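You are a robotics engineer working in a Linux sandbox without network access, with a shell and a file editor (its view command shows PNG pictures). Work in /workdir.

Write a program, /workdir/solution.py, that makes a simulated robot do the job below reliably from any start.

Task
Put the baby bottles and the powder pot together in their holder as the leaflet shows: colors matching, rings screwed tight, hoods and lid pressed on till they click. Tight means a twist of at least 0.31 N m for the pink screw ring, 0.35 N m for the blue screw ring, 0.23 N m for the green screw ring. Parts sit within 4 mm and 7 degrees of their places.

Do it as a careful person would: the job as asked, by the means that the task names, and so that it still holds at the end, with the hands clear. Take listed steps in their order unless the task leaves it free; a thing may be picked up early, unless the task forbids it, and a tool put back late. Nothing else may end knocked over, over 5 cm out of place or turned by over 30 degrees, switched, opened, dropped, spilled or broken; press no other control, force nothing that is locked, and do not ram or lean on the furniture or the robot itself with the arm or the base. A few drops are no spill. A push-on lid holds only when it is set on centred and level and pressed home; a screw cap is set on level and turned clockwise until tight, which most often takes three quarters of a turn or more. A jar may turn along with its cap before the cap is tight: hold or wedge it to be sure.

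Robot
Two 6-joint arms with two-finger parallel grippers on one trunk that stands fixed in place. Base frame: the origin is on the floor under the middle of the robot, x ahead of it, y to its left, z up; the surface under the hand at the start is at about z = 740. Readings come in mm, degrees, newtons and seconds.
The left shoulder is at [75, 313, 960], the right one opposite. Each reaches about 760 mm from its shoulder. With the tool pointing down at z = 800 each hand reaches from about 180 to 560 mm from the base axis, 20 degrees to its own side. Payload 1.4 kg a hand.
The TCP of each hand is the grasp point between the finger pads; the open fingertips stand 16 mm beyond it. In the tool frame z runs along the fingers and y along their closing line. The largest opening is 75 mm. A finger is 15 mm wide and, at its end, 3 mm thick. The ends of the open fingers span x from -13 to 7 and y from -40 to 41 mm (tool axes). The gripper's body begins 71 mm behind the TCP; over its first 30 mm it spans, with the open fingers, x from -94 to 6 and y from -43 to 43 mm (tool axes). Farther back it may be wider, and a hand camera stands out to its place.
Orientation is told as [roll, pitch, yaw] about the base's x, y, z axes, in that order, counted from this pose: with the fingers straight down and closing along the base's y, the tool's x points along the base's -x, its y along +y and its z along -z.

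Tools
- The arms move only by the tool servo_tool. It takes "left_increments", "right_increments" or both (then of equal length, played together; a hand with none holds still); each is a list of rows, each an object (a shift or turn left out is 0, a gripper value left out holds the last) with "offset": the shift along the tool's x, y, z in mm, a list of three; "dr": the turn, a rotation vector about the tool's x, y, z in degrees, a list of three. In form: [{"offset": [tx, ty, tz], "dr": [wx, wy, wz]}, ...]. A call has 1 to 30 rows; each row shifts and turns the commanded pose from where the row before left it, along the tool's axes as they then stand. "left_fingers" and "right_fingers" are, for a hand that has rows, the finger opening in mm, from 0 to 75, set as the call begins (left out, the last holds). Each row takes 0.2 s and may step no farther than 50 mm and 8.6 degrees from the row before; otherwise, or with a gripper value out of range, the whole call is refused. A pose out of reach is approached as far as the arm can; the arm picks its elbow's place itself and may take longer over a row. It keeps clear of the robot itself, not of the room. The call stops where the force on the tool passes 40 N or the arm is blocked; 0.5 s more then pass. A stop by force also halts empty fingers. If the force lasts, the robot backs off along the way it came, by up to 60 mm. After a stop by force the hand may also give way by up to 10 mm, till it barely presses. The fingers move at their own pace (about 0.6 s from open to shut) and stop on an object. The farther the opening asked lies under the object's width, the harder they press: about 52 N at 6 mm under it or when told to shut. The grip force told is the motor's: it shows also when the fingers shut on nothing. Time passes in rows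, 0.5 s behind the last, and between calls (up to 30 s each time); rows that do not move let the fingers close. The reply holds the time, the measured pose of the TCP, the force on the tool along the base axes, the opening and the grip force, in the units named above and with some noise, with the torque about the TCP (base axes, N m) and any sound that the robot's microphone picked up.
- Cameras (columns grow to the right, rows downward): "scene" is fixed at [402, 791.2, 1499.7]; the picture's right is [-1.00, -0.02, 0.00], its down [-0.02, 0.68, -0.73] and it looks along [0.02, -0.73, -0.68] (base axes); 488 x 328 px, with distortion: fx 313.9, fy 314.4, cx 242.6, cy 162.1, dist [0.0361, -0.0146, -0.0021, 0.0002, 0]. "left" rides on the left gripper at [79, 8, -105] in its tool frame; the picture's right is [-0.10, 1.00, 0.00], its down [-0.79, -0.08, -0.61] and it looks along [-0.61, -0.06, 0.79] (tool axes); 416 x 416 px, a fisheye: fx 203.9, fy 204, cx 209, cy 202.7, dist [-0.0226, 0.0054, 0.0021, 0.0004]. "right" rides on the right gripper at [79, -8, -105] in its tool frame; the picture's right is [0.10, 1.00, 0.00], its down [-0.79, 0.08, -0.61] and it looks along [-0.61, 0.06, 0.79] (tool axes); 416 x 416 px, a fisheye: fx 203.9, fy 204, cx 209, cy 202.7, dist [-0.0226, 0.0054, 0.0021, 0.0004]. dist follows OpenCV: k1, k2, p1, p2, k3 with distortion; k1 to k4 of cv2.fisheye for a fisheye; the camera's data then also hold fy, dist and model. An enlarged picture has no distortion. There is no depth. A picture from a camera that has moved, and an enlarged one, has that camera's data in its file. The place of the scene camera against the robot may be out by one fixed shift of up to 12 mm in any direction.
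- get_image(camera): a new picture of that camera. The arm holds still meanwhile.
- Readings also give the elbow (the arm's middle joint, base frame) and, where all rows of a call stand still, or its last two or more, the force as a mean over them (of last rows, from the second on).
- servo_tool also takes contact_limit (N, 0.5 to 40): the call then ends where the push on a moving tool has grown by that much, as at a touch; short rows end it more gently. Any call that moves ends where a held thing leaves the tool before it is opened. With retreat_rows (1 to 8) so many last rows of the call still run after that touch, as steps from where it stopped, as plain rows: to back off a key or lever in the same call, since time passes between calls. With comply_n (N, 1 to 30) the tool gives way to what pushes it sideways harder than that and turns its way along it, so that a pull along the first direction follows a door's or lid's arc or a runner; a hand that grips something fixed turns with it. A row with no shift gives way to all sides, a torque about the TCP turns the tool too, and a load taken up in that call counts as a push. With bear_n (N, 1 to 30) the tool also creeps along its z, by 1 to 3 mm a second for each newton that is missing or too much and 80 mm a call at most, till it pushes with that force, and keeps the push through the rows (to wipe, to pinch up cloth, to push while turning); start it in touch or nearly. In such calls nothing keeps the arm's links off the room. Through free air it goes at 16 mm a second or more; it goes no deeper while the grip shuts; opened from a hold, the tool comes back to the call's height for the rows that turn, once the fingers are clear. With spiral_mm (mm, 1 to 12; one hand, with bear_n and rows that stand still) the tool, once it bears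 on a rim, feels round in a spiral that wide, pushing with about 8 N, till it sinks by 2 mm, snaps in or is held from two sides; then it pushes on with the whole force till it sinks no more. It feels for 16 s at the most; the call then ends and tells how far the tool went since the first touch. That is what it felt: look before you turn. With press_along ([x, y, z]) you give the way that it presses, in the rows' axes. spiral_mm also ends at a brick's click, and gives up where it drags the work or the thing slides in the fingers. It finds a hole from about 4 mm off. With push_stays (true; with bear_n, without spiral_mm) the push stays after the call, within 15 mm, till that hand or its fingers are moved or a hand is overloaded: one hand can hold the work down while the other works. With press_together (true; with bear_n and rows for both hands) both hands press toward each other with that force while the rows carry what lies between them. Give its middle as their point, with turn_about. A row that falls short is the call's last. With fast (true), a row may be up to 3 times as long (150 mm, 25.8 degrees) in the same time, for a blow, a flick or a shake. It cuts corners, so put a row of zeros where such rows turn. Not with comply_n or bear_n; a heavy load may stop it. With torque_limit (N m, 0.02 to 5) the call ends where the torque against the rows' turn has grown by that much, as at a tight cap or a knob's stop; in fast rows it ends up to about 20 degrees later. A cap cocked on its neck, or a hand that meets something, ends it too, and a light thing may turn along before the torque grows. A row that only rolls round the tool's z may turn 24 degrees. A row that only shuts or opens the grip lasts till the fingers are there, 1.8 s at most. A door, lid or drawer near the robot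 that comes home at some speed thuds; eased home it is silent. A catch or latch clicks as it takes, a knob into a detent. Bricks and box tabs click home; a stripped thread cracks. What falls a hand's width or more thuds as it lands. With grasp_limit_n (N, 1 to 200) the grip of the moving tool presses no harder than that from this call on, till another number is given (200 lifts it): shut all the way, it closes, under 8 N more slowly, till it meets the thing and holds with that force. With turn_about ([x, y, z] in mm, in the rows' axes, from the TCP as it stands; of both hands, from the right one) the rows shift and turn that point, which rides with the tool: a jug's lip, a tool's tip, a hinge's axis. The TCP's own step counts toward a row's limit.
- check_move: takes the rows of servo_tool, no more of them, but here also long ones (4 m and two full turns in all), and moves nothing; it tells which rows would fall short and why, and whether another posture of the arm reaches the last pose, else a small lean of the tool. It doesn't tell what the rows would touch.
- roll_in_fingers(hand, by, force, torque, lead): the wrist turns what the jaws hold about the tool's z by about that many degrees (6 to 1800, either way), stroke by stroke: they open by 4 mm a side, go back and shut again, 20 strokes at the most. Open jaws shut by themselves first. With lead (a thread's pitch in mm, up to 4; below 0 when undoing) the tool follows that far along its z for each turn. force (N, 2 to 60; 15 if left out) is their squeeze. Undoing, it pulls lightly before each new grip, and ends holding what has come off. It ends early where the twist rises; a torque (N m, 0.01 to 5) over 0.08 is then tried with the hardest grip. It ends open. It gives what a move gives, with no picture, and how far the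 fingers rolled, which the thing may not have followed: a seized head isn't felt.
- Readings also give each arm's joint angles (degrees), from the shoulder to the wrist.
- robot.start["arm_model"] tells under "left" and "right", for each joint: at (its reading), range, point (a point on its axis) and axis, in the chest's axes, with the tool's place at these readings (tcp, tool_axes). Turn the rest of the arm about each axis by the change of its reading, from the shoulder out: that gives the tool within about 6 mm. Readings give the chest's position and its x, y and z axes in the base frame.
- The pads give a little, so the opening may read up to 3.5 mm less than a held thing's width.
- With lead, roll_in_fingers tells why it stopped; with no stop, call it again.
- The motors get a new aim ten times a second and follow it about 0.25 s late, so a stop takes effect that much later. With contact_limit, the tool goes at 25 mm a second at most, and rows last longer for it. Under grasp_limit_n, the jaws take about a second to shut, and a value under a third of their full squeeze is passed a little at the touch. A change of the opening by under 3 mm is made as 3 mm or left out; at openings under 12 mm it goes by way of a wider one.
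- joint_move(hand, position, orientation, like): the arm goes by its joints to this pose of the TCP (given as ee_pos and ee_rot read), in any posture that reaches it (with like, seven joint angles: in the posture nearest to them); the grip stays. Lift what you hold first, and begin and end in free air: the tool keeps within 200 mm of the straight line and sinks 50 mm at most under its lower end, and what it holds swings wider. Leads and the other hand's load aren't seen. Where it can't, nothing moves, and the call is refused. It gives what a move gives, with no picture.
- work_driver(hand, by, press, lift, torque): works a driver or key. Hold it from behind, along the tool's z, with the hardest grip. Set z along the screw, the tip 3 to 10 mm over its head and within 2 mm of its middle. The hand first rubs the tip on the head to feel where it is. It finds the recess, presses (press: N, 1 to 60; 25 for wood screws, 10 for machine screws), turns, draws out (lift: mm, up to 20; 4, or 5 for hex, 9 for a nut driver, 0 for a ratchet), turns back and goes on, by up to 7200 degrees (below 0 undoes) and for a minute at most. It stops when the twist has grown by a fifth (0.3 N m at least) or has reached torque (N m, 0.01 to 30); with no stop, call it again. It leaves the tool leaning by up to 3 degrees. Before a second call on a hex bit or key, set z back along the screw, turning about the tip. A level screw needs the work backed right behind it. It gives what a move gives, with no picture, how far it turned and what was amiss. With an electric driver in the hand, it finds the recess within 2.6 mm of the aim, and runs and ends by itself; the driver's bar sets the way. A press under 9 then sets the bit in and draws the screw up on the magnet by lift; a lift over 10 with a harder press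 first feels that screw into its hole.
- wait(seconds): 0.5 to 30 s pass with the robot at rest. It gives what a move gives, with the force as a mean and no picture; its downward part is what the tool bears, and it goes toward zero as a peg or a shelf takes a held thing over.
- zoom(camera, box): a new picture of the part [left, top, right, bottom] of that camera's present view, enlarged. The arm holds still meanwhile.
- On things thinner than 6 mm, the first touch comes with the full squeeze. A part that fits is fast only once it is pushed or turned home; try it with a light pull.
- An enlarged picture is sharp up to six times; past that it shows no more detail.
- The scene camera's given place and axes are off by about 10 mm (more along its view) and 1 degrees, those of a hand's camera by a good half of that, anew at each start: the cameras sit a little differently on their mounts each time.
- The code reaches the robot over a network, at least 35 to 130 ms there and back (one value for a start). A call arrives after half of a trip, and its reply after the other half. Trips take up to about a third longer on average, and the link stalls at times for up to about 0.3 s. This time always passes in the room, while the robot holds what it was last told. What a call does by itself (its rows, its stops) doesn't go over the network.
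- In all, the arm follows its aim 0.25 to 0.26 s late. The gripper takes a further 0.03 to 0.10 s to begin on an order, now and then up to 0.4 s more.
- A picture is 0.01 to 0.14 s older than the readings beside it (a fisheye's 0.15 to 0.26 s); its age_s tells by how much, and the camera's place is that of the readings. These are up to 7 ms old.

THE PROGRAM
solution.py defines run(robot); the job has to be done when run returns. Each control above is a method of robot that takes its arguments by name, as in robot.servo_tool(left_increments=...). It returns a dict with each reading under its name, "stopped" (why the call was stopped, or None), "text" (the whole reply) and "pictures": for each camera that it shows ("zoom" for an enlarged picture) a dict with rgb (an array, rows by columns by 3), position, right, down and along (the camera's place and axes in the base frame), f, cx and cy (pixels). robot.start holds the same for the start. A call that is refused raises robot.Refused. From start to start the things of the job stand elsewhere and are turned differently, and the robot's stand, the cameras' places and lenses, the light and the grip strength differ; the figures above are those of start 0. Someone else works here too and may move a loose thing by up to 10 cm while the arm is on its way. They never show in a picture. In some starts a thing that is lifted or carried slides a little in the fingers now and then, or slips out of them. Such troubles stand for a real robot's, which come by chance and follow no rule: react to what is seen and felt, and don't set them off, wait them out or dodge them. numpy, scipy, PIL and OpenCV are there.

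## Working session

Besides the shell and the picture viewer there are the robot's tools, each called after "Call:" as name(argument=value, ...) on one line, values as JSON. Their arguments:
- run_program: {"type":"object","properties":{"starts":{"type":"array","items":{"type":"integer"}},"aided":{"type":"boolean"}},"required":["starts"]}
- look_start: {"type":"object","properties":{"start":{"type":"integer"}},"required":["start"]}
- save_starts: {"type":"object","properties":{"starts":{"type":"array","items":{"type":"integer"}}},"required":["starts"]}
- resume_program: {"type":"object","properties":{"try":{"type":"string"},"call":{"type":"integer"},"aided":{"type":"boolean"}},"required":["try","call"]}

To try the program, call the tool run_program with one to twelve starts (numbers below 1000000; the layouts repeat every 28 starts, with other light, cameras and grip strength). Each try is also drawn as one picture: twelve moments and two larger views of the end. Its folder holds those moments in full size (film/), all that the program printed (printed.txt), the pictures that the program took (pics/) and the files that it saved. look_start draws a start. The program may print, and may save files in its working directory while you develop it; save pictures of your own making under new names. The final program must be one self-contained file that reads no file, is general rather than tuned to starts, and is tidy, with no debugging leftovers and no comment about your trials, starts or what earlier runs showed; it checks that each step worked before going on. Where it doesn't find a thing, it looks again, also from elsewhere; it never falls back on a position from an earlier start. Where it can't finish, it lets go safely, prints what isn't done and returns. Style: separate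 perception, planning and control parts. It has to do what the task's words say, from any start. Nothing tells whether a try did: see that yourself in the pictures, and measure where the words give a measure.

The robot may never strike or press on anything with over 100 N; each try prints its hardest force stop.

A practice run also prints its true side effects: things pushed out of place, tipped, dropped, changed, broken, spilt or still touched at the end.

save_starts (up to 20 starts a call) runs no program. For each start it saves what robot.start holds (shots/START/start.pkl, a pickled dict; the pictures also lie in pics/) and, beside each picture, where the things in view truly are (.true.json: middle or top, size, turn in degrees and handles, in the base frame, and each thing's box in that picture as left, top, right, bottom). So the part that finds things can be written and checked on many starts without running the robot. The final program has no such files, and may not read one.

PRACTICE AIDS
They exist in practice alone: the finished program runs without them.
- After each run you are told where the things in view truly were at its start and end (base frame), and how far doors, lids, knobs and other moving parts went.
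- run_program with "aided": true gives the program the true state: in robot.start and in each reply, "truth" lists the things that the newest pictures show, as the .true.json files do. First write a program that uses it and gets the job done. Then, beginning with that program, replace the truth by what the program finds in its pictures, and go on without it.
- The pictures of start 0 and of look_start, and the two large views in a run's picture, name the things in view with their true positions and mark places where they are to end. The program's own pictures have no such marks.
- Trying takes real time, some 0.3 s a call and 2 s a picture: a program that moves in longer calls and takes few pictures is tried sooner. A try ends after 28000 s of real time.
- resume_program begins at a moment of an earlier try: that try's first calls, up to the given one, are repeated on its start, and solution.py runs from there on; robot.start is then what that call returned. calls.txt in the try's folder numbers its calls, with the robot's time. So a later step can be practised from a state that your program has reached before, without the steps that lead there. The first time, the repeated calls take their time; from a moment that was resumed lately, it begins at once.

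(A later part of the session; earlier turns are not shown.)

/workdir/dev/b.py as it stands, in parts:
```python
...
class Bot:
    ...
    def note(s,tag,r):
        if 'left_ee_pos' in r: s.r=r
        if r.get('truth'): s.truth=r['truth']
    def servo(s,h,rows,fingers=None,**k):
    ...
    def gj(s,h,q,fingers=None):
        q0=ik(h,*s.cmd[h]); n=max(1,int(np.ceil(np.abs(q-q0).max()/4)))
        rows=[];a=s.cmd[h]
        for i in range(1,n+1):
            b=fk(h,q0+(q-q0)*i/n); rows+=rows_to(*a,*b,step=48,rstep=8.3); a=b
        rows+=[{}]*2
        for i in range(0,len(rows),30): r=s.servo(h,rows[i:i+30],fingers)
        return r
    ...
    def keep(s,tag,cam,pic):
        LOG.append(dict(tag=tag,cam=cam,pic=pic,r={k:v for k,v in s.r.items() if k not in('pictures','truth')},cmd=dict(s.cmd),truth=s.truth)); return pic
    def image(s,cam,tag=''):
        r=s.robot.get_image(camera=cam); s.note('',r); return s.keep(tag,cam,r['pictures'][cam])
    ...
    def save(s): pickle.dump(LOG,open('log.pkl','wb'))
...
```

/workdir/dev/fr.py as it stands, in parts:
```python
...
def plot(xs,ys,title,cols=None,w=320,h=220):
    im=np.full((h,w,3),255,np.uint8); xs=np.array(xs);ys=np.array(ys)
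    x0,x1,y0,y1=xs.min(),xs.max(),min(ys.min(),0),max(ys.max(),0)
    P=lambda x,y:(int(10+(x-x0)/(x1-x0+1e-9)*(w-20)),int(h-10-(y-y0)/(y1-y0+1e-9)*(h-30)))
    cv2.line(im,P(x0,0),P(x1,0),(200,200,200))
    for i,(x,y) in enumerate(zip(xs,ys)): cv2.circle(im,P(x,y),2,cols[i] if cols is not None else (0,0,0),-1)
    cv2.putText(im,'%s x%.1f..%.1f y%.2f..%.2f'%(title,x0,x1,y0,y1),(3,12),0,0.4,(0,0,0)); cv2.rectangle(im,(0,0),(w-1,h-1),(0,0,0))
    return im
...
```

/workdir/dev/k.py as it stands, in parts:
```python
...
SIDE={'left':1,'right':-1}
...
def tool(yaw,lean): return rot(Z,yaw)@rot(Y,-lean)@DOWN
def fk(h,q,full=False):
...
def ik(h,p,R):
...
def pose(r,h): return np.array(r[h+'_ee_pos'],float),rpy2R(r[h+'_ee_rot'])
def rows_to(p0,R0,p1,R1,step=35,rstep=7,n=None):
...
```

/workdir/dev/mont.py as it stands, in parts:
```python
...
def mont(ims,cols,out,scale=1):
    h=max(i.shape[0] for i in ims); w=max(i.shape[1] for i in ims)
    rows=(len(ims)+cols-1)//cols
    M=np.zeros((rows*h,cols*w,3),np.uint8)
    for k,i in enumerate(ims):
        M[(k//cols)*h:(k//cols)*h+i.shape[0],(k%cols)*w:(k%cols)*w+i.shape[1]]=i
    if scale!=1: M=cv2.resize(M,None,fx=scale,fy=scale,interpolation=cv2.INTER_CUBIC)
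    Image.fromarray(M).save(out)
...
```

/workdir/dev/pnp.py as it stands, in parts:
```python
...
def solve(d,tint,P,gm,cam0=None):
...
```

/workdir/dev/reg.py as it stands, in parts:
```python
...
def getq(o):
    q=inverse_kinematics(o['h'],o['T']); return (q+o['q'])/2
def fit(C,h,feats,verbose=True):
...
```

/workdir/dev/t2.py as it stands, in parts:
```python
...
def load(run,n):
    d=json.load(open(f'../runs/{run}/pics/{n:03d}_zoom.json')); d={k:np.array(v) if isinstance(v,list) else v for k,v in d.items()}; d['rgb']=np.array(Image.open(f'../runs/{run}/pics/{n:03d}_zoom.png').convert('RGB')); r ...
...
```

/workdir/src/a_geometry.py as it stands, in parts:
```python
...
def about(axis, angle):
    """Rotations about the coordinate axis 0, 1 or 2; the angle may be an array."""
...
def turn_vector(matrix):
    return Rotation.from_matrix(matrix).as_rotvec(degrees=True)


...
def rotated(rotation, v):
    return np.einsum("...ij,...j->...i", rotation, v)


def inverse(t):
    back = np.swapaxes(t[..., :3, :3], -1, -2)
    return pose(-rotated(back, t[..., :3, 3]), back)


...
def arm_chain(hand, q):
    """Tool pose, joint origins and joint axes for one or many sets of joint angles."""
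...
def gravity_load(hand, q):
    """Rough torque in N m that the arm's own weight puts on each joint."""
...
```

```bash
cd /workdir/dev && cat > reg2.py <<'EOF'
from reg import *
ims=[]
for s in (20,8,2):
    C=pickle.load(open(f'calb{s}.pkl','rb'))
    for h in SIDE:
        if s==20 and h=='left': continue
        z=lambda Q:(Q-Q.mean(0))/40
        fit(C,h,{'off':(lambda Q,G,D,E:1+0*Q,A),'lin':(lambda Q,G,D,E:z(Q),A),'quad':(lambda Q,G,D,E:z(Q)**2,A),'play':(lambda Q,G,D,E:D,A)})
        R,Q,G,D,E=fit(C,h,{'off':(lambda Q,G,D,E:1+0*Q,A),'play':(lambda Q,G,D,E:D,A)},False)
        for j in range(6): ims.append(plot(Q[:,j],R[:,j],f'{s}{h[0]} j{j+1}',[(255,0,0) if x>0 else (0,0,255) for x in D[:,j]]))
mont(ims,6,'../view/a.png')
EOF
python3 reg2.py
```

```text
right 60 raw [5.29 5.74 3.66 1.33 1.   0.66] -> rms [4.69 6.78 3.98 1.38 0.76 0.49] chi 2.13 mount [ 3.12  0.38 -2.06  0.05 -0.36 -0.01]
     off [0, 1, 2, 3, 4, 5] [ 0.01  1.58 -1.72  1.4  -0.01  0.33] +- [0.04 0.11 0.3  0.33 0.04 0.58]
     lin [0, 1, 2, 3, 4, 5] [-0.56 -0.84 -0.26 -0.62 -0.06  0.03] +- [0.04 0.08 0.05 0.13 0.14 0.02]
     quad [0, 1, 2, 3, 4, 5] [ 0.08  0.24 -0.07 -0.34 -0.65  0.1 ] +- [0.06 0.13 0.07 0.16 0.13 0.02]
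     play [0, 1, 2, 3, 4, 5] [-0.14 -0.05 -0.01 -0.06 -0.06 -0.07] +- [0.01 0.01 0.01 0.01 0.01 0.02]
left 34 raw [2.72 3.84 1.7  1.52 0.73 0.65] -> rms [2.66 2.09 1.81 0.39 0.44 0.26] chi 1.02 mount [-0.88 -1.64 -4.11 -0.36 -0.49  0.08]
     off [0, 1, 2, 3, 4, 5] [ 1.02  0.55 -0.27  0.09  2.02 -1.52] +- [0.08 0.13 0.28 0.31 0.06 0.58]
     lin [0, 1, 2, 3, 4, 5] [-1.08 -0.68 -0.48 -0.88 -0.56 -0.07] +- [0.12 0.11 0.07 0.15 0.15 0.04]
     quad [0, 1, 2, 3, 4, 5] [ 0.6  -0.06  0.1  -0.86  0.35 -0.01] +- [0.51 0.14 0.09 0.13 0.23 0.02]
     play [0, 1, 2, 3, 4, 5] [-0.16 -0.03 -0.02 -0.02 -0.06 -0.07] +- [0.01 0.02 0.01 0.02 0.02 0.03]
right 61 raw [7.81 8.2  4.46 1.65 1.77 1.58] -> rms [9.05 7.17 4.5  1.31 1.37 1.14] chi 3.0 mount [ 1.05  2.99 -4.6   0.11 -0.7  -0.07]
     off [0, 1, 2, 3, 4, 5] [ 0.8   2.99 -2.87  2.98  2.03  1.12] +- [0.06 0.13 0.3  0.3  0.05 0.58]
     lin [0, 1, 2, 3, 4, 5] [-1.67 -2.02 -0.61 -0.76  0.12 -0.06] +- [0.06 0.1  0.06 0.12 0.14 0.03]
     quad [0, 1, 2, 3, 4, 5] [ 0.02 -0.1   0.26 -1.21 -0.7   0.32] +- [0.11 0.18 0.09 0.19 0.15 0.02]
     play [0, 1, 2, 3, 4, 5] [-0.13 -0.05 -0.01 -0.07 -0.08 -0.11] +- [0.01 0.02 0.01 0.01 0.01 0.02]
left 58 raw [2.52 3.82 1.77 0.78 0.47 0.43] -> rms [2.43 3.71 1.43 0.7  0.44 0.3 ] chi 1.23 mount [ 0.41 -2.43 -2.09 -0.14  0.56  0.13]
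     off [0, 1, 2, 3, 4, 5] [-0.11  0.84 -0.24 -0.04 -0.59 -2.39] +- [0.04 0.08 0.17 0.18 0.04 0.58]
     lin [0, 1, 2, 3, 4, 5] [-0.34 -0.2  -0.15 -0.39  0.05  0.02] +- [0.05 0.08 0.05 0.09 0.09 0.02]
     quad [0, 1, 2, 3, 4, 5] [ 0.15 -0.19  0.1  -0.45  0.09 -0.06] +- [0.08 0.14 0.07 0.09 0.1  0.01]
     play [0, 1, 2, 3, 4, 5] [-0.17 -0.05 -0.03 -0.03 -0.06 -0.05] +- [0.01 0.01 0.01 0.01 0.01 0.02]
right 60 raw [5.85 7.79 3.12 1.72 1.83 1.44] -> rms [4.82 4.86 2.13 0.81 0.76 0.5 ] chi 1.76 mount [-3.51  1.03 -4.12 -0.27 -0.65 -0.02]
     off [0, 1, 2, 3, 4, 5] [-0.84 -1.93  3.31 -4.04 -2.19  0.38] +- [0.04 0.12 0.23 0.25 0.04 0.58]
     lin [0, 1, 2, 3, 4, 5] [ 0.82  0.82 -0.12 -0.    0.25  0.01] +- [0.04 0.08 0.06 0.1  0.11 0.02]
     quad [0, 1, 2, 3, 4, 5] [-0.05  0.16 -0.02  0.03 -0.24 -0.12] +- [0.07 0.13 0.08 0.17 0.13 0.02]
     play [0, 1, 2, 3, 4, 5] [-0.17 -0.03 -0.01 -0.06 -0.07 -0.02] +- [0.01 0.01 0.01 0.01 0.01 0.02]
```

View /workdir/view/a.png

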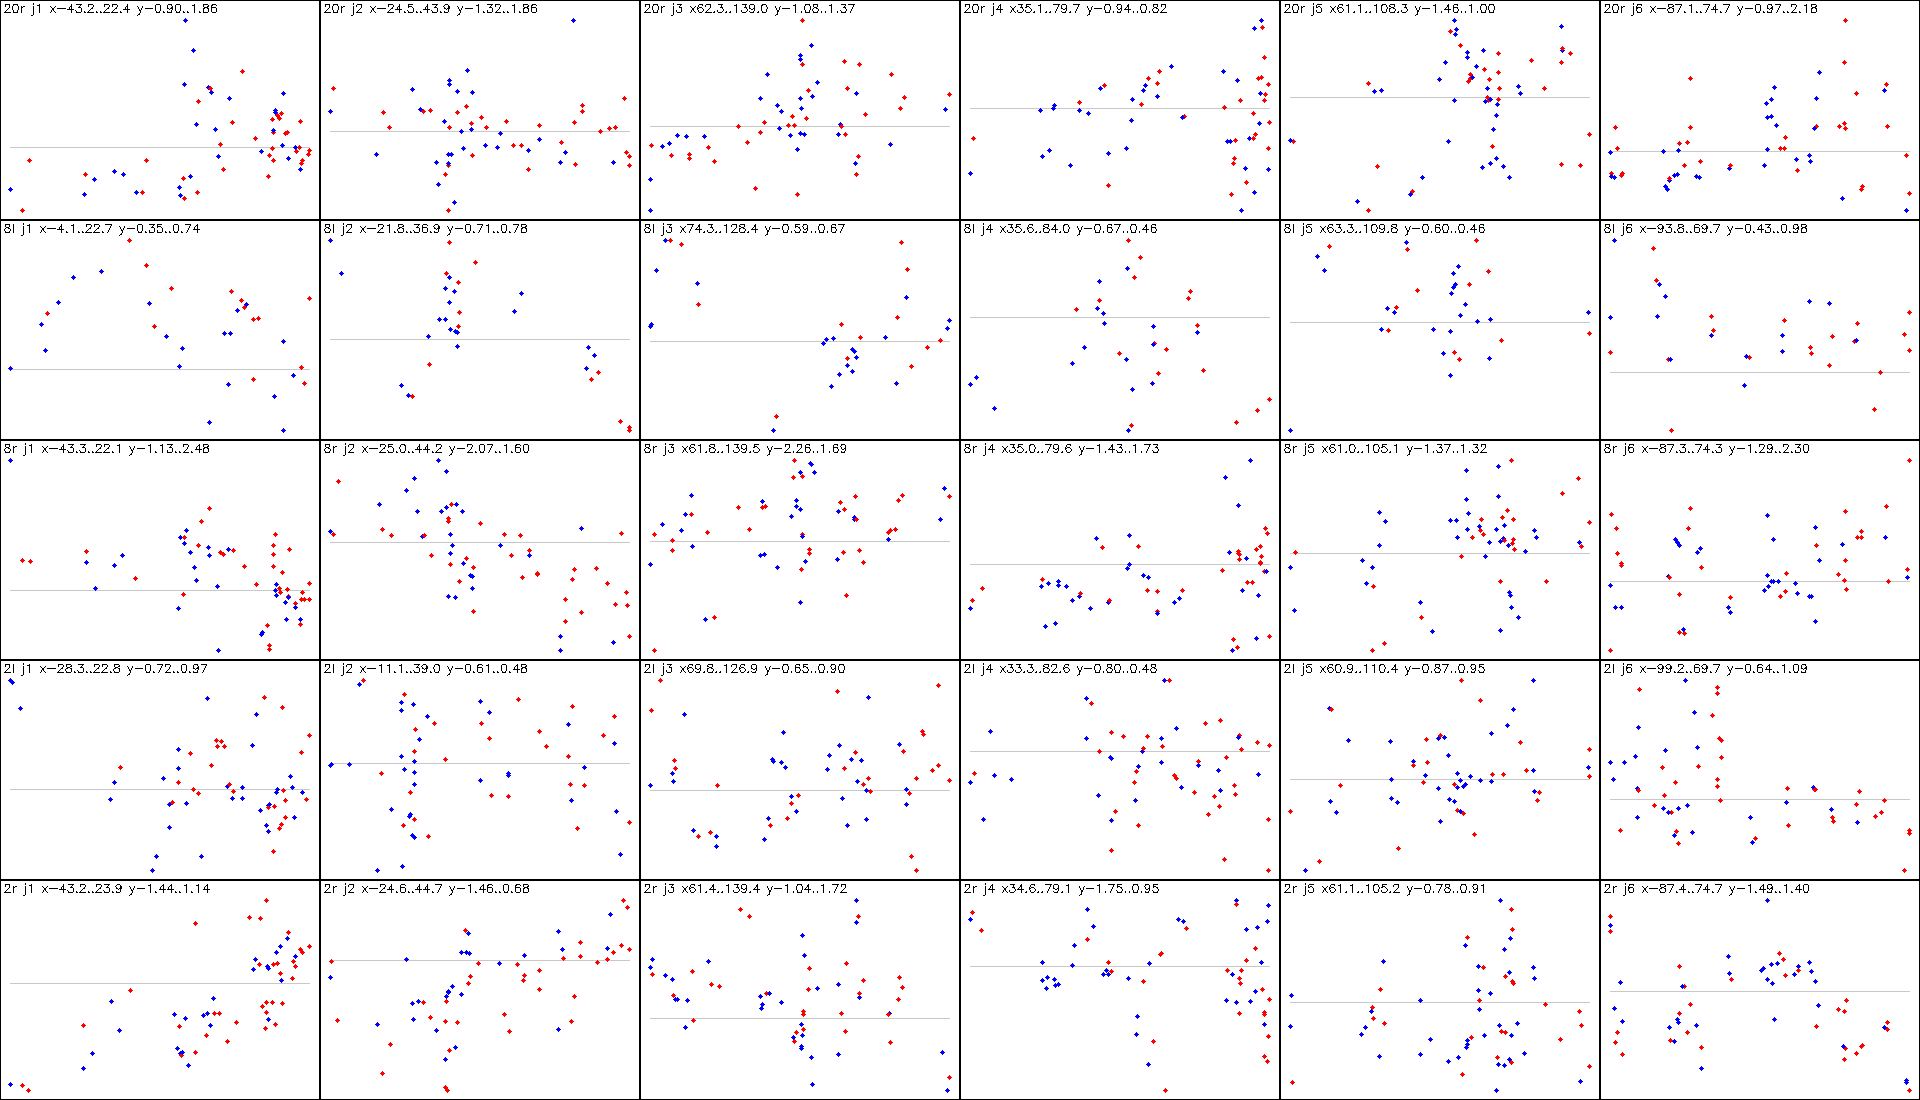

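```bash
cd /workdir/dev && cat > reg3.py <<'EOF'
from reg import *
def frames(h,q):
    s=SIDE[h]
    r1 = about(2, -s * q[..., 0]); r2 = r1 @ about(1, q[..., 1]); r3 = r2 @ about(1, q[..., 2] - 90); r4 = r3 @ about(1, q[..., 3] - 90); r5 = r4 @ about(0, s * (q[..., 4] - 90))
    T,O,Ax=arm_chain(h,q)
    return [(O[0],np.eye(3)),(O[1],r1),(O[2],r2),(O[3],r3),(O[4],r4),(O[5],r5),(O[5],T[:3,:3])],O,Ax
def run(C,h,use,show=True):
    O=[o for o in C if o['h']==h]
    Q=np.array([getq(o) for o in O]); G=gravity_load(h,Q); D=np.sign(np.diff(Q,axis=0,prepend=Q[:1]))
    rows=[];ys=[];Ws=[]
    for o,q,g,d in zip(O,Q,G,D):
        if o['cam'] is None or o['rms']>1.3: continue
        c=o['cam0']; R=c[:3,:3]; p=c[:3,3]; F,Or,Ax=frames(h,q); cols=[];sd=[];nm=[]
        rot=lambda o_,a:np.r_[R.T@np.cross(a,p-o_)*np.radians(1),R.T@a]
        def add(n,c_,s_):
            if n.split(':')[0] in use: cols.append(c_); sd.append(s_); nm.append(n)
        for j in range(6):
            add(f'off:{j+1}',rot(Or[j],Ax[j]),2); add(f'play:{j+1}',rot(Or[j],Ax[j])*d[j],.2); add(f'sag:{j+1}',rot(Or[j],Ax[j])*g[j],[0,.2,.3,1,1,1][j]+1e-6)
            add(f'lin:{j+1}',rot(Or[j],Ax[j])*(q[j]-Q[:,j].mean())/57,1.)
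            for k in (1,2,3):
                add(f'h{k}:{j+1}s',rot(Or[j],Ax[j])*np.sin(np.radians(k*q[j])),1.); add(f'h{k}:{j+1}c',rot(Or[j],Ax[j])*np.cos(np.radians(k*q[j])),1.)
        for k,(o_,r) in enumerate(F[:6]):
            for a in range(3):
                add(f'twist:{k}{"xyz"[a]}',rot(o_,r[:,a]),1.); add(f'len:{k}{"xyz"[a]}',np.r_[R.T@r[:,a],0,0,0],3.)
        for a in range(6): add(f'mount:{a}',np.eye(6)[a],[5,5,5,1,1,1][a])
        t=inverse(c)@o['cam']; ys.append(np.r_[t[:3,3],turn_vector(t[:3,:3])]); rows.append(np.array(cols).T*sd)
        Ws.append(np.linalg.cholesky(np.linalg.inv(o['cov']+np.diag([.2]*3+[.03]*3)**2)).T)
    A_=np.array(rows);y=np.array(ys);W=np.array(Ws); w=np.ones(len(y))
    for it in range(6):
        a=(w[:,None,None]*W@A_).reshape(-1,A_.shape[2]); b=(w[:,None]*rotated(W,y)).ravel()
        H=a.T@a+np.eye(a.shape[1]); x=np.linalg.solve(H,a.T@b); e=y-A_@x; chi=np.sqrt((rotated(W,e)**2).mean(1)); w=1/np.sqrt(1+(chi/2.5)**2)
    print(h,len(y),use,'chi med %.2f'%np.median(chi),'cost %.0f'%(((b-a@x)**2).sum()+x@x),'ev %.0f'%(((b-a@x)**2).sum()+x@x+np.linalg.slogdet(H)[1]),'mad',np.median(np.abs(e),0)*1.5)
    if show:
        s=np.sqrt(np.diag(np.linalg.inv(H))); print('     ',' '.join(f'{n}={v*k:.2f}({u*k:.2f})' for n,v,u,k in zip(nm,x,s,sd) if abs(v)>2.5*u))
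    return e,chi,y
if __name__=='__main__':
  for s in (20,8,2):
    C=pickle.load(open(f'calb{s}.pkl','rb'))
    for h in SIDE:
        if s==20 and h=='left': continue
        for ex in ([],['twist'],['len'],['sag'],['lin'],['h1'],['h2'],['h3'],['twist','lin'],['twist','len','sag','lin']):
            run(C,h,['off','play','mount']+ex,len(ex)>1)
EOF
python3 reg3.py | cut -c1-420
```

```text
right 58 ['off', 'play', 'mount'] chi med 2.15 cost 976 ev 1097 mad [3.66 3.78 2.61 1.36 0.56 0.38]
right 58 ['off', 'play', 'mount', 'twist'] chi med 1.31 cost 571 ev 750 mad [3.17 4.15 2.88 0.86 0.55 0.23]
right 58 ['off', 'play', 'mount', 'len'] chi med 1.41 cost 623 ev 787 mad [3.98 4.97 3.76 1.34 0.55 0.38]
right 58 ['off', 'play', 'mount', 'sag'] chi med 2.06 cost 907 ev 1047 mad [3.22 3.84 2.74 1.38 0.46 0.3 ]
right 58 ['off', 'play', 'mount', 'lin'] chi med 1.84 cost 802 ev 959 mad [3.33 4.13 3.12 1.3  0.4  0.39]
right 58 ['off', 'play', 'mount', 'h1'] chi med 1.90 cost 780 ev 953 mad [3.31 4.16 3.25 1.3  0.44 0.33]
right 58 ['off', 'play', 'mount', 'h2'] chi med 1.86 cost 764 ev 958 mad [3.16 4.15 3.34 1.32 0.48 0.32]
right 58 ['off', 'play', 'mount', 'h3'] chi med 1.82 cost 747 ev 951 mad [3.68 4.47 3.18 1.35 0.48 0.41]
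right 58 ['off', 'play', 'mount', 'twist', 'lin'] chi med 1.19 cost 503 ev 716 mad [2.96 3.49 2.33 0.64 0.41 0.28]
      play:1=-0.14(0.01) play:2=-0.05(0.01) lin:2=-0.78(0.10) play:3=-0.03(0.01) lin:3=-0.42(0.06) play:4=-0.05(0.01) lin:4=-0.65(0.16) play:5=-0.06(0.01) play:6=-0.06(0.02) lin:6=0.06(0.02) twist:0x=-0.19(0.05) twist:0y=-1.86(0.09) twist:4y=1.65(0.51) mount:2=-4.18(0.88) mount:3=-0.41(0.06)
right 58 ['off', 'play', 'mount', 'twist', 'len', 'sag', 'lin'] chi med 1.10 cost 461 ev 707 mad [3.27 3.58 2.43 0.81 0.5  0.27]
      play:1=-0.14(0.01) play:2=-0.05(0.01) play:3=-0.03(0.01) sag:3=-0.49(0.16) play:4=-0.04(0.01) sag:4=1.23(0.33) play:5=-0.06(0.01) play:6=-0.06(0.02) twist:0y=-1.76(0.14) twist:5y=0.31(0.12) mount:3=-0.42(0.06)
left 34 ['off', 'play', 'mount'] chi med 1.62 cost 381 ev 496 mad [2.28 2.84 2.1  0.55 0.35 0.27]
left 34 ['off', 'play', 'mount', 'twist'] chi med 1.05 cost 243 ev 403 mad [1.66 2.23 1.57 0.36 0.24 0.26]
left 34 ['off', 'play', 'mount', 'len'] chi med 0.77 cost 165 ev 315 mad [1.61 1.98 1.12 0.28 0.28 0.15]
left 34 ['off', 'play', 'mount', 'sag'] chi med 1.30 cost 318 ev 451 mad [1.9  3.24 1.84 0.6  0.32 0.36]
left 34 ['off', 'play', 'mount', 'lin'] chi med 1.15 cost 249 ev 396 mad [2.14 2.59 2.2  0.47 0.3  0.26]
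left 34 ['off', 'play', 'mount', 'h1'] chi med 1.04 cost 225 ev 384 mad [1.87 2.12 1.51 0.37 0.27 0.21]
left 34 ['off', 'play', 'mount', 'h2'] chi med 1.04 cost 214 ev 393 mad [2.   1.66 1.15 0.35 0.32 0.21]
left 34 ['off', 'play', 'mount', 'h3'] chi med 1.07 cost 212 ev 400 mad [1.76 1.68 1.08 0.35 0.3  0.27]
left 34 ['off', 'play', 'mount', 'twist', 'lin'] chi med 0.85 cost 153 ev 343 mad [1.45 1.66 1.28 0.31 0.27 0.21]
      play:1=-0.16(0.01) lin:1=-0.96(0.17) play:2=-0.04(0.01) lin:2=-0.99(0.16) lin:3=-0.42(0.10) play:4=-0.04(0.01) lin:4=-0.54(0.17) play:5=-0.06(0.01) lin:6=-0.18(0.04) twist:0x=-0.93(0.21) twist:0y=-1.30(0.27) twist:1x=1.25(0.23) twist:3x=-0.55(0.18) twist:4y=-1.72(0.53) twist:4z=0.56(0.13) mount:1=4.78(0.90) mount:2=-4.49(0.86) mount:3=-0.48(0.07)
left 34 ['off', 'play', 'mount', 'twist', 'len', 'sag', 'lin'] chi med 0.71 cost 125 ev 338 mad [1.2  1.64 1.16 0.27 0.25 0.22]
      play:1=-0.16(0.01) play:4=-0.04(0.01) play:5=-0.06(0.01) lin:6=-0.15(0.05) twist:0x=-0.80(0.29) twist:0y=-1.09(0.31) twist:4z=0.50(0.14) mount:3=-0.48(0.07)
right 61 ['off', 'play', 'mount'] chi med 3.88 cost 1620 ev 1731 mad [6.19 6.54 3.84 0.97 0.67 0.71]
right 61 ['off', 'play', 'mount', 'twist'] chi med 2.26 cost 1130 ev 1299 mad [8.2  6.31 4.19 1.39 1.12 0.82]
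right 61 ['off', 'play', 'mount', 'len'] chi med 1.38 cost 685 ev 850 mad [5.46 4.56 2.68 0.92 0.86 0.7 ]
right 61 ['off', 'play', 'mount', 'sag'] chi med 3.24 cost 1494 ev 1624 mad [4.34 5.99 3.97 0.98 0.8  0.65]
right 61 ['off', 'play', 'mount', 'lin'] chi med 2.50 cost 1249 ev 1399 mad [3.69 6.59 2.82 1.18 0.63 0.83]
right 61 ['off', 'play', 'mount', 'h1'] chi med 2.32 cost 1133 ev 1299 mad [4.62 6.9  3.26 1.3  0.78 0.85]
right 61 ['off', 'play', 'mount', 'h2'] chi med 2.29 cost 1109 ev 1296 mad [4.76 6.93 3.09 1.41 0.79 0.82]
right 61 ['off', 'play', 'mount', 'h3'] chi med 2.40 cost 1119 ev 1315 mad [4.68 6.91 3.37 1.28 0.84 0.87]
right 61 ['off', 'play', 'mount', 'twist', 'lin'] chi med 1.72 cost 799 ev 1005 mad [5.55 7.03 2.99 1.28 0.93 0.73]
      play:1=-0.15(0.01) lin:1=-0.95(0.09) off:2=3.32(0.91) play:2=-0.06(0.01) lin:2=-2.81(0.12) lin:3=-1.28(0.08) play:4=-0.07(0.01) lin:4=-0.97(0.16) play:5=-0.09(0.01) lin:5=-0.46(0.17) play:6=-0.06(0.02) twist:0y=-2.98(0.11) twist:2x=0.41(0.07) twist:2z=-0.44(0.10) twist:3z=-0.77(0.12) twist:4y=2.74(0.54) twist:4z=0.52(0.10) mount:2=-3.22(0.87) mount:3=-0.85(0.07)
right 61 ['off', 'play', 'mount', 'twist', 'len', 'sag', 'lin'] chi med 1.33 cost 589 ev 829 mad [4.98 5.67 2.83 1.09 0.71 0.6 ]
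      play:1=-0.15(0.01) play:2=-0.06(0.01) sag:3=-0.46(0.16) play:4=-0.06(0.01) sag:4=1.06(0.33) play:5=-0.08(0.01) play:6=-0.06(0.02) len:0x=12.60(0.82) twist:0y=-1.13(0.16) len:0y=3.33(0.68) twist:2x=0.25(0.08) mount:3=-0.76(0.07)
left 57 ['off', 'play', 'mount'] chi med 1.33 cost 558 ev 686 mad [2.26 2.45 1.39 0.45 0.4  0.25]
left 57 ['off', 'play', 'mount', 'twist'] chi med 1.11 cost 436 ev 616 mad [2.46 2.66 1.24 0.59 0.43 0.23]
left 57 ['off', 'play', 'mount', 'len'] chi med 1.04 cost 346 ev 517 mad [2.11 1.86 1.3  0.44 0.38 0.23]
left 57 ['off', 'play', 'mount', 'sag'] chi med 1.11 cost 434 ev 583 mad [2.22 2.21 1.35 0.46 0.34 0.22]
left 57 ['off', 'play', 'mount', 'lin'] chi med 1.11 cost 413 ev 578 mad [2.43 2.1  1.4  0.43 0.35 0.26]
left 57 ['off', 'play', 'mount', 'h1'] chi med 1.11 cost 391 ev 572 mad [2.18 2.06 1.23 0.45 0.4  0.21]
left 57 ['off', 'play', 'mount', 'h2'] chi med 1.11 cost 390 ev 592 mad [2.29 2.08 1.22 0.46 0.4  0.22]
left 57 ['off', 'play', 'mount', 'h3'] chi med 1.12 cost 398 ev 610 mad [1.91 2.29 1.16 0.47 0.42 0.21]
left 57 ['off', 'play', 'mount', 'twist', 'lin'] chi med 1.04 cost 354 ev 570 mad [2.31 2.62 1.19 0.5  0.35 0.23]
      play:1=-0.17(0.01) lin:1=-0.50(0.08) play:2=-0.04(0.01) lin:2=-0.62(0.10) play:3=-0.04(0.01) lin:3=-0.25(0.06) lin:4=-0.34(0.11) play:5=-0.06(0.01) play:6=-0.07(0.02) lin:6=-0.07(0.02) twist:0y=-0.33(0.13) twist:5y=-0.37(0.10) mount:1=2.02(0.59) mount:2=-2.66(0.56) mount:3=0.63(0.05)
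left 57 ['off', 'play', 'mount', 'twist', 'len', 'sag', 'lin'] chi med 0.94 cost 292 ev 542 mad [1.76 2.09 1.21 0.41 0.3  0.19]
      play:1=-0.17(0.01) play:2=-0.04(0.01) play:3=-0.02(0.01) play:4=-0.03(0.01) sag:4=0.98(0.35) play:5=-0.06(0.01) play:6=-0.06(0.02) len:0x=4.35(0.98) mount:3=0.61(0.06)
right 60 ['off', 'play', 'mount'] chi med 2.67 cost 1192 ev 1310 mad [4.83 5.07 2.65 0.68 0.49 0.43]
right 60 ['off', 'play', 'mount', 'twist'] chi med 1.73 cost 851 ev 1024 mad [6.24 6.2  2.83 0.91 0.8  0.57]
right 60 ['off', 'play', 'mount', 'len'] chi med 1.16 cost 471 ev 636 mad [3.45 3.38 1.08 0.66 0.51 0.45]
right 60 ['off', 'play', 'mount', 'sag'] chi med 1.91 cost 884 ev 1024 mad [4.91 4.43 1.55 0.69 0.48 0.34]
right 60 ['off', 'play', 'mount', 'lin'] chi med 1.67 cost 721 ev 880 mad [4.29 5.38 1.74 0.93 0.58 0.27]
right 60 ['off', 'play', 'mount', 'h1'] chi med 1.68 cost 697 ev 872 mad [4.19 5.29 1.82 0.91 0.51 0.27]
right 60 ['off', 'play', 'mount', 'h2'] chi med 1.64 cost 686 ev 881 mad [3.97 5.17 1.71 0.88 0.45 0.26]
right 60 ['off', 'play', 'mount', 'h3'] chi med 1.60 cost 699 ev 904 mad [3.78 5.56 1.74 0.84 0.43 0.29]
right 60 ['off', 'play', 'mount', 'twist', 'lin'] chi med 1.49 cost 637 ev 846 mad [4.93 4.69 1.8  0.86 0.61 0.37]
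      play:1=-0.16(0.01) lin:1=0.82(0.08) lin:2=0.97(0.11) play:4=-0.05(0.01) play:5=-0.06(0.01) play:6=-0.07(0.02) twist:0x=-0.19(0.07) twist:0y=0.71(0.12) twist:4y=-2.41(0.51) twist:4z=0.29(0.10) twist:5y=0.48(0.14) mount:1=4.78(0.76) mount:3=-0.64(0.06)
right 60 ['off', 'play', 'mount', 'twist', 'len', 'sag', 'lin'] chi med 0.97 cost 382 ev 626 mad [2.92 3.69 1.13 0.65 0.34 0.22]
      play:1=-0.16(0.01) play:2=-0.04(0.01) play:4=-0.05(0.01) sag:4=1.62(0.35) play:5=-0.07(0.01) play:6=-0.06(0.02) lin:6=0.08(0.02) len:0x=-13.00(0.90) twist:0y=-0.83(0.15) len:0y=-3.75(0.71) twist:2z=-0.23(0.09) len:3x=4.76(1.72) mount:3=-0.70(0.06)
```

```bash
cd /workdir/dev && python3 - <<'EOF'
import re
s=open('reg3.py').read()
s=s.replace("        for a in range(6): add(f'mount","        for a in range(3):\n            add(f'base:{a}',np.r_[R.T@np.eye(3)[a],0,0,0],15.); add(f'brot:{a}',rot(Or[0],np.eye(3)[a]),1.)\n            for b in range(3): add(f'aff:{a}{b}',np.r_[R.T@np.eye(3)[a],0,0,0]*(p-[400,300*SIDE[h],1000])[b],.03)\n        for a in range(6): add(f'mount")
s=s.replace("for ex in ([],['twist'],['len'],['sag'],['lin'],['h1'],['h2'],['h3'],['twist','lin'],['twist','len','sag','lin']):","for ex in (['base'],['base','brot'],['base','sag'],['base','lin'],['base','len'],['base','aff'],['base','twist'],['base','h2'],['base','brot','sag']):")
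s=s.replace("len(ex)>1)","len(ex)!=2)").replace("abs(v)>2.5*u","abs(v)>2.5*u or n[:3] in('off','bas','mou')")
open('reg3.py','w').write(s)
EOF
python3 reg3.py | sed "s/'off', 'play', 'mount', //" | cut -c1-620
```

```text
right 58 ['base'] chi med 1.49 cost 656 ev 804 mad [4.11 5.31 3.64 1.36 0.55 0.37]
      off:1=0.05(0.04) play:1=-0.15(0.01) off:2=0.11(0.08) off:3=0.87(0.18) play:3=-0.03(0.01) off:4=0.30(0.18) play:4=-0.06(0.01) off:5=-0.11(0.04) play:5=-0.05(0.01) off:6=0.62(0.83) base:0=7.48(0.24) base:1=-0.79(0.28) base:2=-1.84(0.83) mount:0=1.35(1.81) mount:1=2.46(0.35) mount:2=-7.32(0.27) mount:3=-0.40(0.05) mount:4=-0.12(0.51) mount:5=-0.18(0.66)
right 58 ['base', 'brot'] chi med 1.36 cost 537 ev 698 mad [3.28 4.02 2.86 1.01 0.56 0.32]
right 58 ['base', 'sag'] chi med 1.42 cost 611 ev 775 mad [3.99 5.09 3.55 1.36 0.55 0.37]
right 58 ['base', 'lin'] chi med 1.46 cost 620 ev 801 mad [4.18 5.01 3.55 1.31 0.56 0.39]
right 58 ['base', 'len'] chi med 1.40 cost 616 ev 789 mad [3.95 4.98 3.79 1.34 0.55 0.38]
right 58 ['base', 'aff'] chi med 1.47 cost 615 ev 814 mad [3.89 5.42 3.24 1.35 0.56 0.35]
right 58 ['base', 'twist'] chi med 1.24 cost 515 ev 715 mad [3.06 4.12 2.97 0.95 0.51 0.28]
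right 58 ['base', 'h2'] chi med 1.42 cost 608 ev 825 mad [4.25 4.87 3.46 1.35 0.6  0.38]
right 58 ['base', 'brot', 'sag'] chi med 1.26 cost 509 ev 687 mad [3.33 3.79 2.88 0.76 0.55 0.32]
      off:1=0.02(0.89) play:1=-0.14(0.01) off:2=1.73(0.23) play:2=-0.05(0.01) off:3=0.93(0.42) play:3=-0.03(0.01) sag:3=-0.24(0.09) off:4=0.89(0.22) play:4=-0.05(0.01) sag:4=0.67(0.15) off:5=-0.12(0.04) play:5=-0.06(0.01) off:6=0.50(0.83) play:6=-0.05(0.02) base:0=2.48(0.49) base:1=-0.45(0.29) brot:1=-1.42(0.12) base:2=-3.91(1.57) mount:0=0.41(1.81) mount:1=0.89(0.80) mount:2=-4.97(0.96) mount:3=-0.37(0.05) mount:4=-0.02(0.51) mount:5=0.09(0.66)
left 34 ['base'] chi med 1.00 cost 215 ev 351 mad [1.64 1.47 1.19 0.25 0.31 0.19]
      off:1=0.32(0.05) play:1=-0.17(0.01) off:2=-0.02(0.10) off:3=-0.08(0.33) off:4=0.72(0.34) play:4=-0.05(0.01) off:5=2.43(0.06) play:5=-0.05(0.01) off:6=-1.63(0.83) play:6=-0.06(0.02) base:0=2.38(0.52) base:1=-7.07(0.47) base:2=-5.79(1.42) mount:0=1.51(1.82) mount:1=5.34(0.43) mount:2=-6.73(0.29) mount:3=-0.68(0.06) mount:4=-0.32(0.51) mount:5=0.34(0.66)
left 34 ['base', 'brot'] chi med 0.91 cost 179 ev 325 mad [1.7  2.25 1.3  0.37 0.33 0.24]
left 34 ['base', 'sag'] chi med 0.77 cost 164 ev 316 mad [1.6  1.99 1.05 0.29 0.27 0.23]
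left 34 ['base', 'lin'] chi med 0.81 cost 164 ev 328 mad [1.2  1.61 0.95 0.27 0.25 0.19]
left 34 ['base', 'len'] chi med 0.78 cost 151 ev 310 mad [1.64 2.   1.08 0.28 0.27 0.15]
left 34 ['base', 'aff'] chi med 0.81 cost 159 ev 339 mad [1.45 1.59 0.91 0.24 0.26 0.16]
left 34 ['base', 'twist'] chi med 0.78 cost 161 ev 339 mad [1.54 2.39 1.49 0.36 0.3  0.23]
left 34 ['base', 'h2'] chi med 0.79 cost 160 ev 354 mad [1.33 1.7  1.03 0.29 0.23 0.19]
left 34 ['base', 'brot', 'sag'] chi med 0.82 cost 148 ev 309 mad [1.39 1.88 0.83 0.35 0.27 0.27]
      off:1=0.32(0.90) play:1=-0.16(0.01) off:2=-0.24(0.47) play:2=-0.04(0.01) sag:2=0.06(0.02) off:3=-0.10(0.52) off:4=1.07(0.39) play:4=-0.05(0.01) off:5=2.41(0.09) play:5=-0.07(0.01) off:6=-1.64(0.83) base:0=3.93(1.02) brot:0=-0.30(0.12) base:1=-6.93(0.55) brot:1=-1.01(0.22) base:2=-7.41(1.96) mount:0=0.97(1.83) mount:1=4.15(0.77) mount:2=-4.47(0.79) mount:3=-0.57(0.06) mount:4=-0.17(0.51) mount:5=0.37(0.66)
right 61 ['base'] chi med 1.63 cost 740 ev 888 mad [5.72 5.16 3.61 0.94 0.83 0.65]
      off:1=0.68(0.04) play:1=-0.17(0.01) off:2=-0.34(0.10) play:2=-0.04(0.01) off:3=1.07(0.18) play:3=-0.02(0.01) off:4=2.52(0.17) play:4=-0.08(0.01) off:5=1.98(0.04) play:5=-0.07(0.01) off:6=1.26(0.83) play:6=-0.06(0.02) base:0=17.38(0.23) base:1=2.04(0.28) base:2=-4.66(0.80) mount:0=4.89(1.81) mount:1=5.10(0.38) mount:2=-6.75(0.26) mount:3=-0.74(0.05) mount:4=-0.30(0.51) mount:5=-0.12(0.66)
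right 61 ['base', 'brot'] chi med 1.41 cost 651 ev 811 mad [5.57 5.44 3.32 1.08 0.74 0.66]
right 61 ['base', 'sag'] chi med 1.37 cost 644 ev 810 mad [5.55 5.4  3.03 1.16 0.89 0.76]
right 61 ['base', 'lin'] chi med 1.42 cost 652 ev 833 mad [5.48 5.82 3.17 1.16 0.81 0.66]
right 61 ['base', 'len'] chi med 1.42 cost 646 ev 820 mad [5.33 4.52 2.68 0.9  0.86 0.71]
right 61 ['base', 'aff'] chi med 1.35 cost 648 ev 847 mad [5.7  4.38 3.18 1.08 0.85 0.6 ]
right 61 ['base', 'twist'] chi med 1.40 cost 639 ev 836 mad [5.64 5.44 3.31 1.06 0.74 0.66]
right 61 ['base', 'h2'] chi med 1.37 cost 642 ev 859 mad [5.51 5.53 3.03 1.22 0.84 0.67]
right 61 ['base', 'brot', 'sag'] chi med 1.28 cost 595 ev 772 mad [5.66 5.43 3.31 1.12 0.8  0.65]
      off:1=0.45(0.90) play:1=-0.16(0.01) off:2=-0.23(0.28) play:2=-0.06(0.01) sag:2=0.03(0.01) off:3=2.45(0.44) sag:3=-0.39(0.09) off:4=3.13(0.22) play:4=-0.06(0.01) sag:4=0.81(0.15) off:5=2.00(0.05) play:5=-0.08(0.01) off:6=1.27(0.83) play:6=-0.06(0.02) base:0=14.18(0.53) brot:0=-0.17(0.06) base:1=3.47(0.32) brot:1=-0.93(0.13) base:2=-9.83(1.47) mount:0=4.00(1.81) mount:1=4.77(0.83) mount:2=-6.13(0.83) mount:3=-0.71(0.06) mount:4=-0.15(0.51) mount:5=-0.07(0.66)
left 57 ['base'] chi med 1.23 cost 441 ev 592 mad [2.29 2.1  1.39 0.49 0.41 0.29]
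      off:1=-0.16(0.03) play:1=-0.18(0.01) off:2=0.13(0.07) play:2=-0.03(0.01) off:3=0.36(0.16) play:3=-0.05(0.01) off:4=0.12(0.17) play:4=-0.03(0.01) off:5=-0.70(0.04) play:5=-0.05(0.01) off:6=-2.06(0.83) play:6=-0.05(0.02) base:0=4.08(0.28) base:1=-0.61(0.29) base:2=-1.88(0.77) mount:0=-1.80(1.80) mount:1=1.54(0.31) mount:2=-3.14(0.21) mount:3=0.52(0.05) mount:4=-0.18(0.51) mount:5=0.56(0.66)
left 57 ['base', 'brot'] chi med 1.13 cost 402 ev 564 mad [2.18 1.92 1.38 0.58 0.36 0.26]
left 57 ['base', 'sag'] chi med 1.02 cost 332 ev 502 mad [1.9  1.73 1.42 0.41 0.31 0.18]
left 57 ['base', 'lin'] chi med 1.06 cost 347 ev 533 mad [2.1  1.97 1.36 0.35 0.38 0.24]
left 57 ['base', 'len'] chi med 1.05 cost 341 ev 521 mad [2.13 1.88 1.3  0.45 0.38 0.23]
left 57 ['base', 'aff'] chi med 1.13 cost 378 ev 581 mad [2.24 1.77 1.33 0.47 0.37 0.21]
left 57 ['base', 'twist'] chi med 1.13 cost 370 ev 573 mad [1.99 1.99 1.31 0.56 0.36 0.22]
left 57 ['base', 'h2'] chi med 0.96 cost 315 ev 538 mad [2.13 1.79 1.35 0.37 0.42 0.22]
left 57 ['base', 'brot', 'sag'] chi med 0.99 cost 324 ev 505 mad [2.07 1.97 1.29 0.39 0.36 0.21]
      off:1=-0.15(0.89) play:1=-0.17(0.01) off:2=-0.09(0.26) play:2=-0.03(0.01) sag:2=0.05(0.01) off:3=-0.37(0.35) play:3=-0.03(0.01) off:4=0.37(0.21) play:4=-0.03(0.01) sag:4=0.37(0.12) off:5=-0.62(0.04) play:5=-0.06(0.01) off:6=-2.02(0.83) play:6=-0.07(0.02) base:0=3.21(0.51) base:1=-1.07(0.30) brot:1=-0.44(0.14) base:2=-2.53(1.17) mount:0=-1.60(1.80) mount:1=0.50(0.54) mount:2=-1.20(0.54) mount:3=0.61(0.05) mount:4=-0.19(0.51) mount:5=0.61(0.66)
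right 60 ['base'] chi med 1.24 cost 520 ev 668 mad [3.49 3.38 1.26 0.56 0.49 0.45]
      off:1=-0.73(0.04) play:1=-0.17(0.01) off:2=0.67(0.09) off:3=-1.18(0.18) off:4=-1.86(0.18) play:4=-0.06(0.01) off:5=-2.43(0.04) play:5=-0.06(0.01) off:6=0.14(0.83) base:0=-9.68(0.23) base:1=-2.82(0.28) base:2=-3.21(0.88) mount:0=1.84(1.80) mount:1=3.07(0.35) mount:2=0.22(0.26) mount:3=-0.76(0.05) mount:4=0.04(0.51) mount:5=0.11(0.66)
right 60 ['base', 'brot'] chi med 1.09 cost 443 ev 603 mad [2.61 4.2  0.86 0.69 0.36 0.28]
right 60 ['base', 'sag'] chi med 1.22 cost 450 ev 616 mad [3.41 3.42 0.87 0.63 0.48 0.4 ]
right 60 ['base', 'lin'] chi med 1.15 cost 445 ev 628 mad [3.34 3.9  1.01 0.67 0.47 0.4 ]
right 60 ['base', 'len'] chi med 1.16 cost 460 ev 635 mad [3.43 3.36 1.08 0.66 0.51 0.45]
right 60 ['base', 'aff'] chi med 1.16 cost 461 ev 660 mad [3.15 3.67 1.21 0.72 0.54 0.46]
right 60 ['base', 'twist'] chi med 1.06 cost 426 ev 625 mad [3.09 4.25 0.89 0.68 0.35 0.36]
right 60 ['base', 'h2'] chi med 1.18 cost 435 ev 654 mad [3.27 3.9  1.04 0.65 0.46 0.43]
right 60 ['base', 'brot', 'sag'] chi med 1.11 cost 416 ev 594 mad [2.63 4.05 1.02 0.71 0.39 0.31]
      off:1=-0.58(0.90) play:1=-0.16(0.01) off:2=0.64(0.27) play:2=-0.04(0.01) sag:2=0.04(0.01) off:3=0.03(0.41) sag:3=-0.28(0.09) off:4=-1.55(0.22) play:4=-0.05(0.01) sag:4=0.64(0.15) off:5=-2.35(0.04) play:5=-0.07(0.01) off:6=0.21(0.83) play:6=-0.06(0.02) base:0=-11.51(0.51) base:1=-2.42(0.33) brot:1=-0.79(0.12) base:2=-7.24(1.39) mount:0=1.15(1.81) mount:1=3.12(0.68) mount:2=1.27(0.78) mount:3=-0.67(0.05) mount:4=0.16(0.51) mount:5=0.13(0.66)
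```

```bash
cd /workdir && cat > exp/e5.py <<'EOF'
def run(robot):
    b=Bot(robot)
    for h in SIDE:
        s=SIDE[h]
        p=np.array([330,330*s,930.]); R=tool(0,-10)
        b.gj(h,ik(h,p,R))
        for w in (75,50,25,0):
            b.servo(h,[{}]*4,w)
            b.image(h,'w%d'%w)
            r=robot.zoom(camera=h,box=[110,140,310,340]); b.note('',r); b.keep('z%d'%w,h,r['pictures']['zoom'])
        b.servo(h,[{}]*2,75)
    h='right'; q=ik(h,*b.cmd[h])
    for j in range(6):
        out=[]
        for d in [.3]*8+[-.3]*10+[.1]*16:
            q=q+np.eye(6)[j]*d
            b.servo(h,rows_to(*b.cmd[h],*fk(h,q),n=1))
            qr=ik(h,*pose(b.r,h)); out.append(np.r_[q[j],qr[j],qr-q])
        print('joint',j+1); print(np.array(out))
    b.save()
EOF
cat dev/k.py dev/b.py exp/e5.py > solution.py
```

```text
(no output)
```

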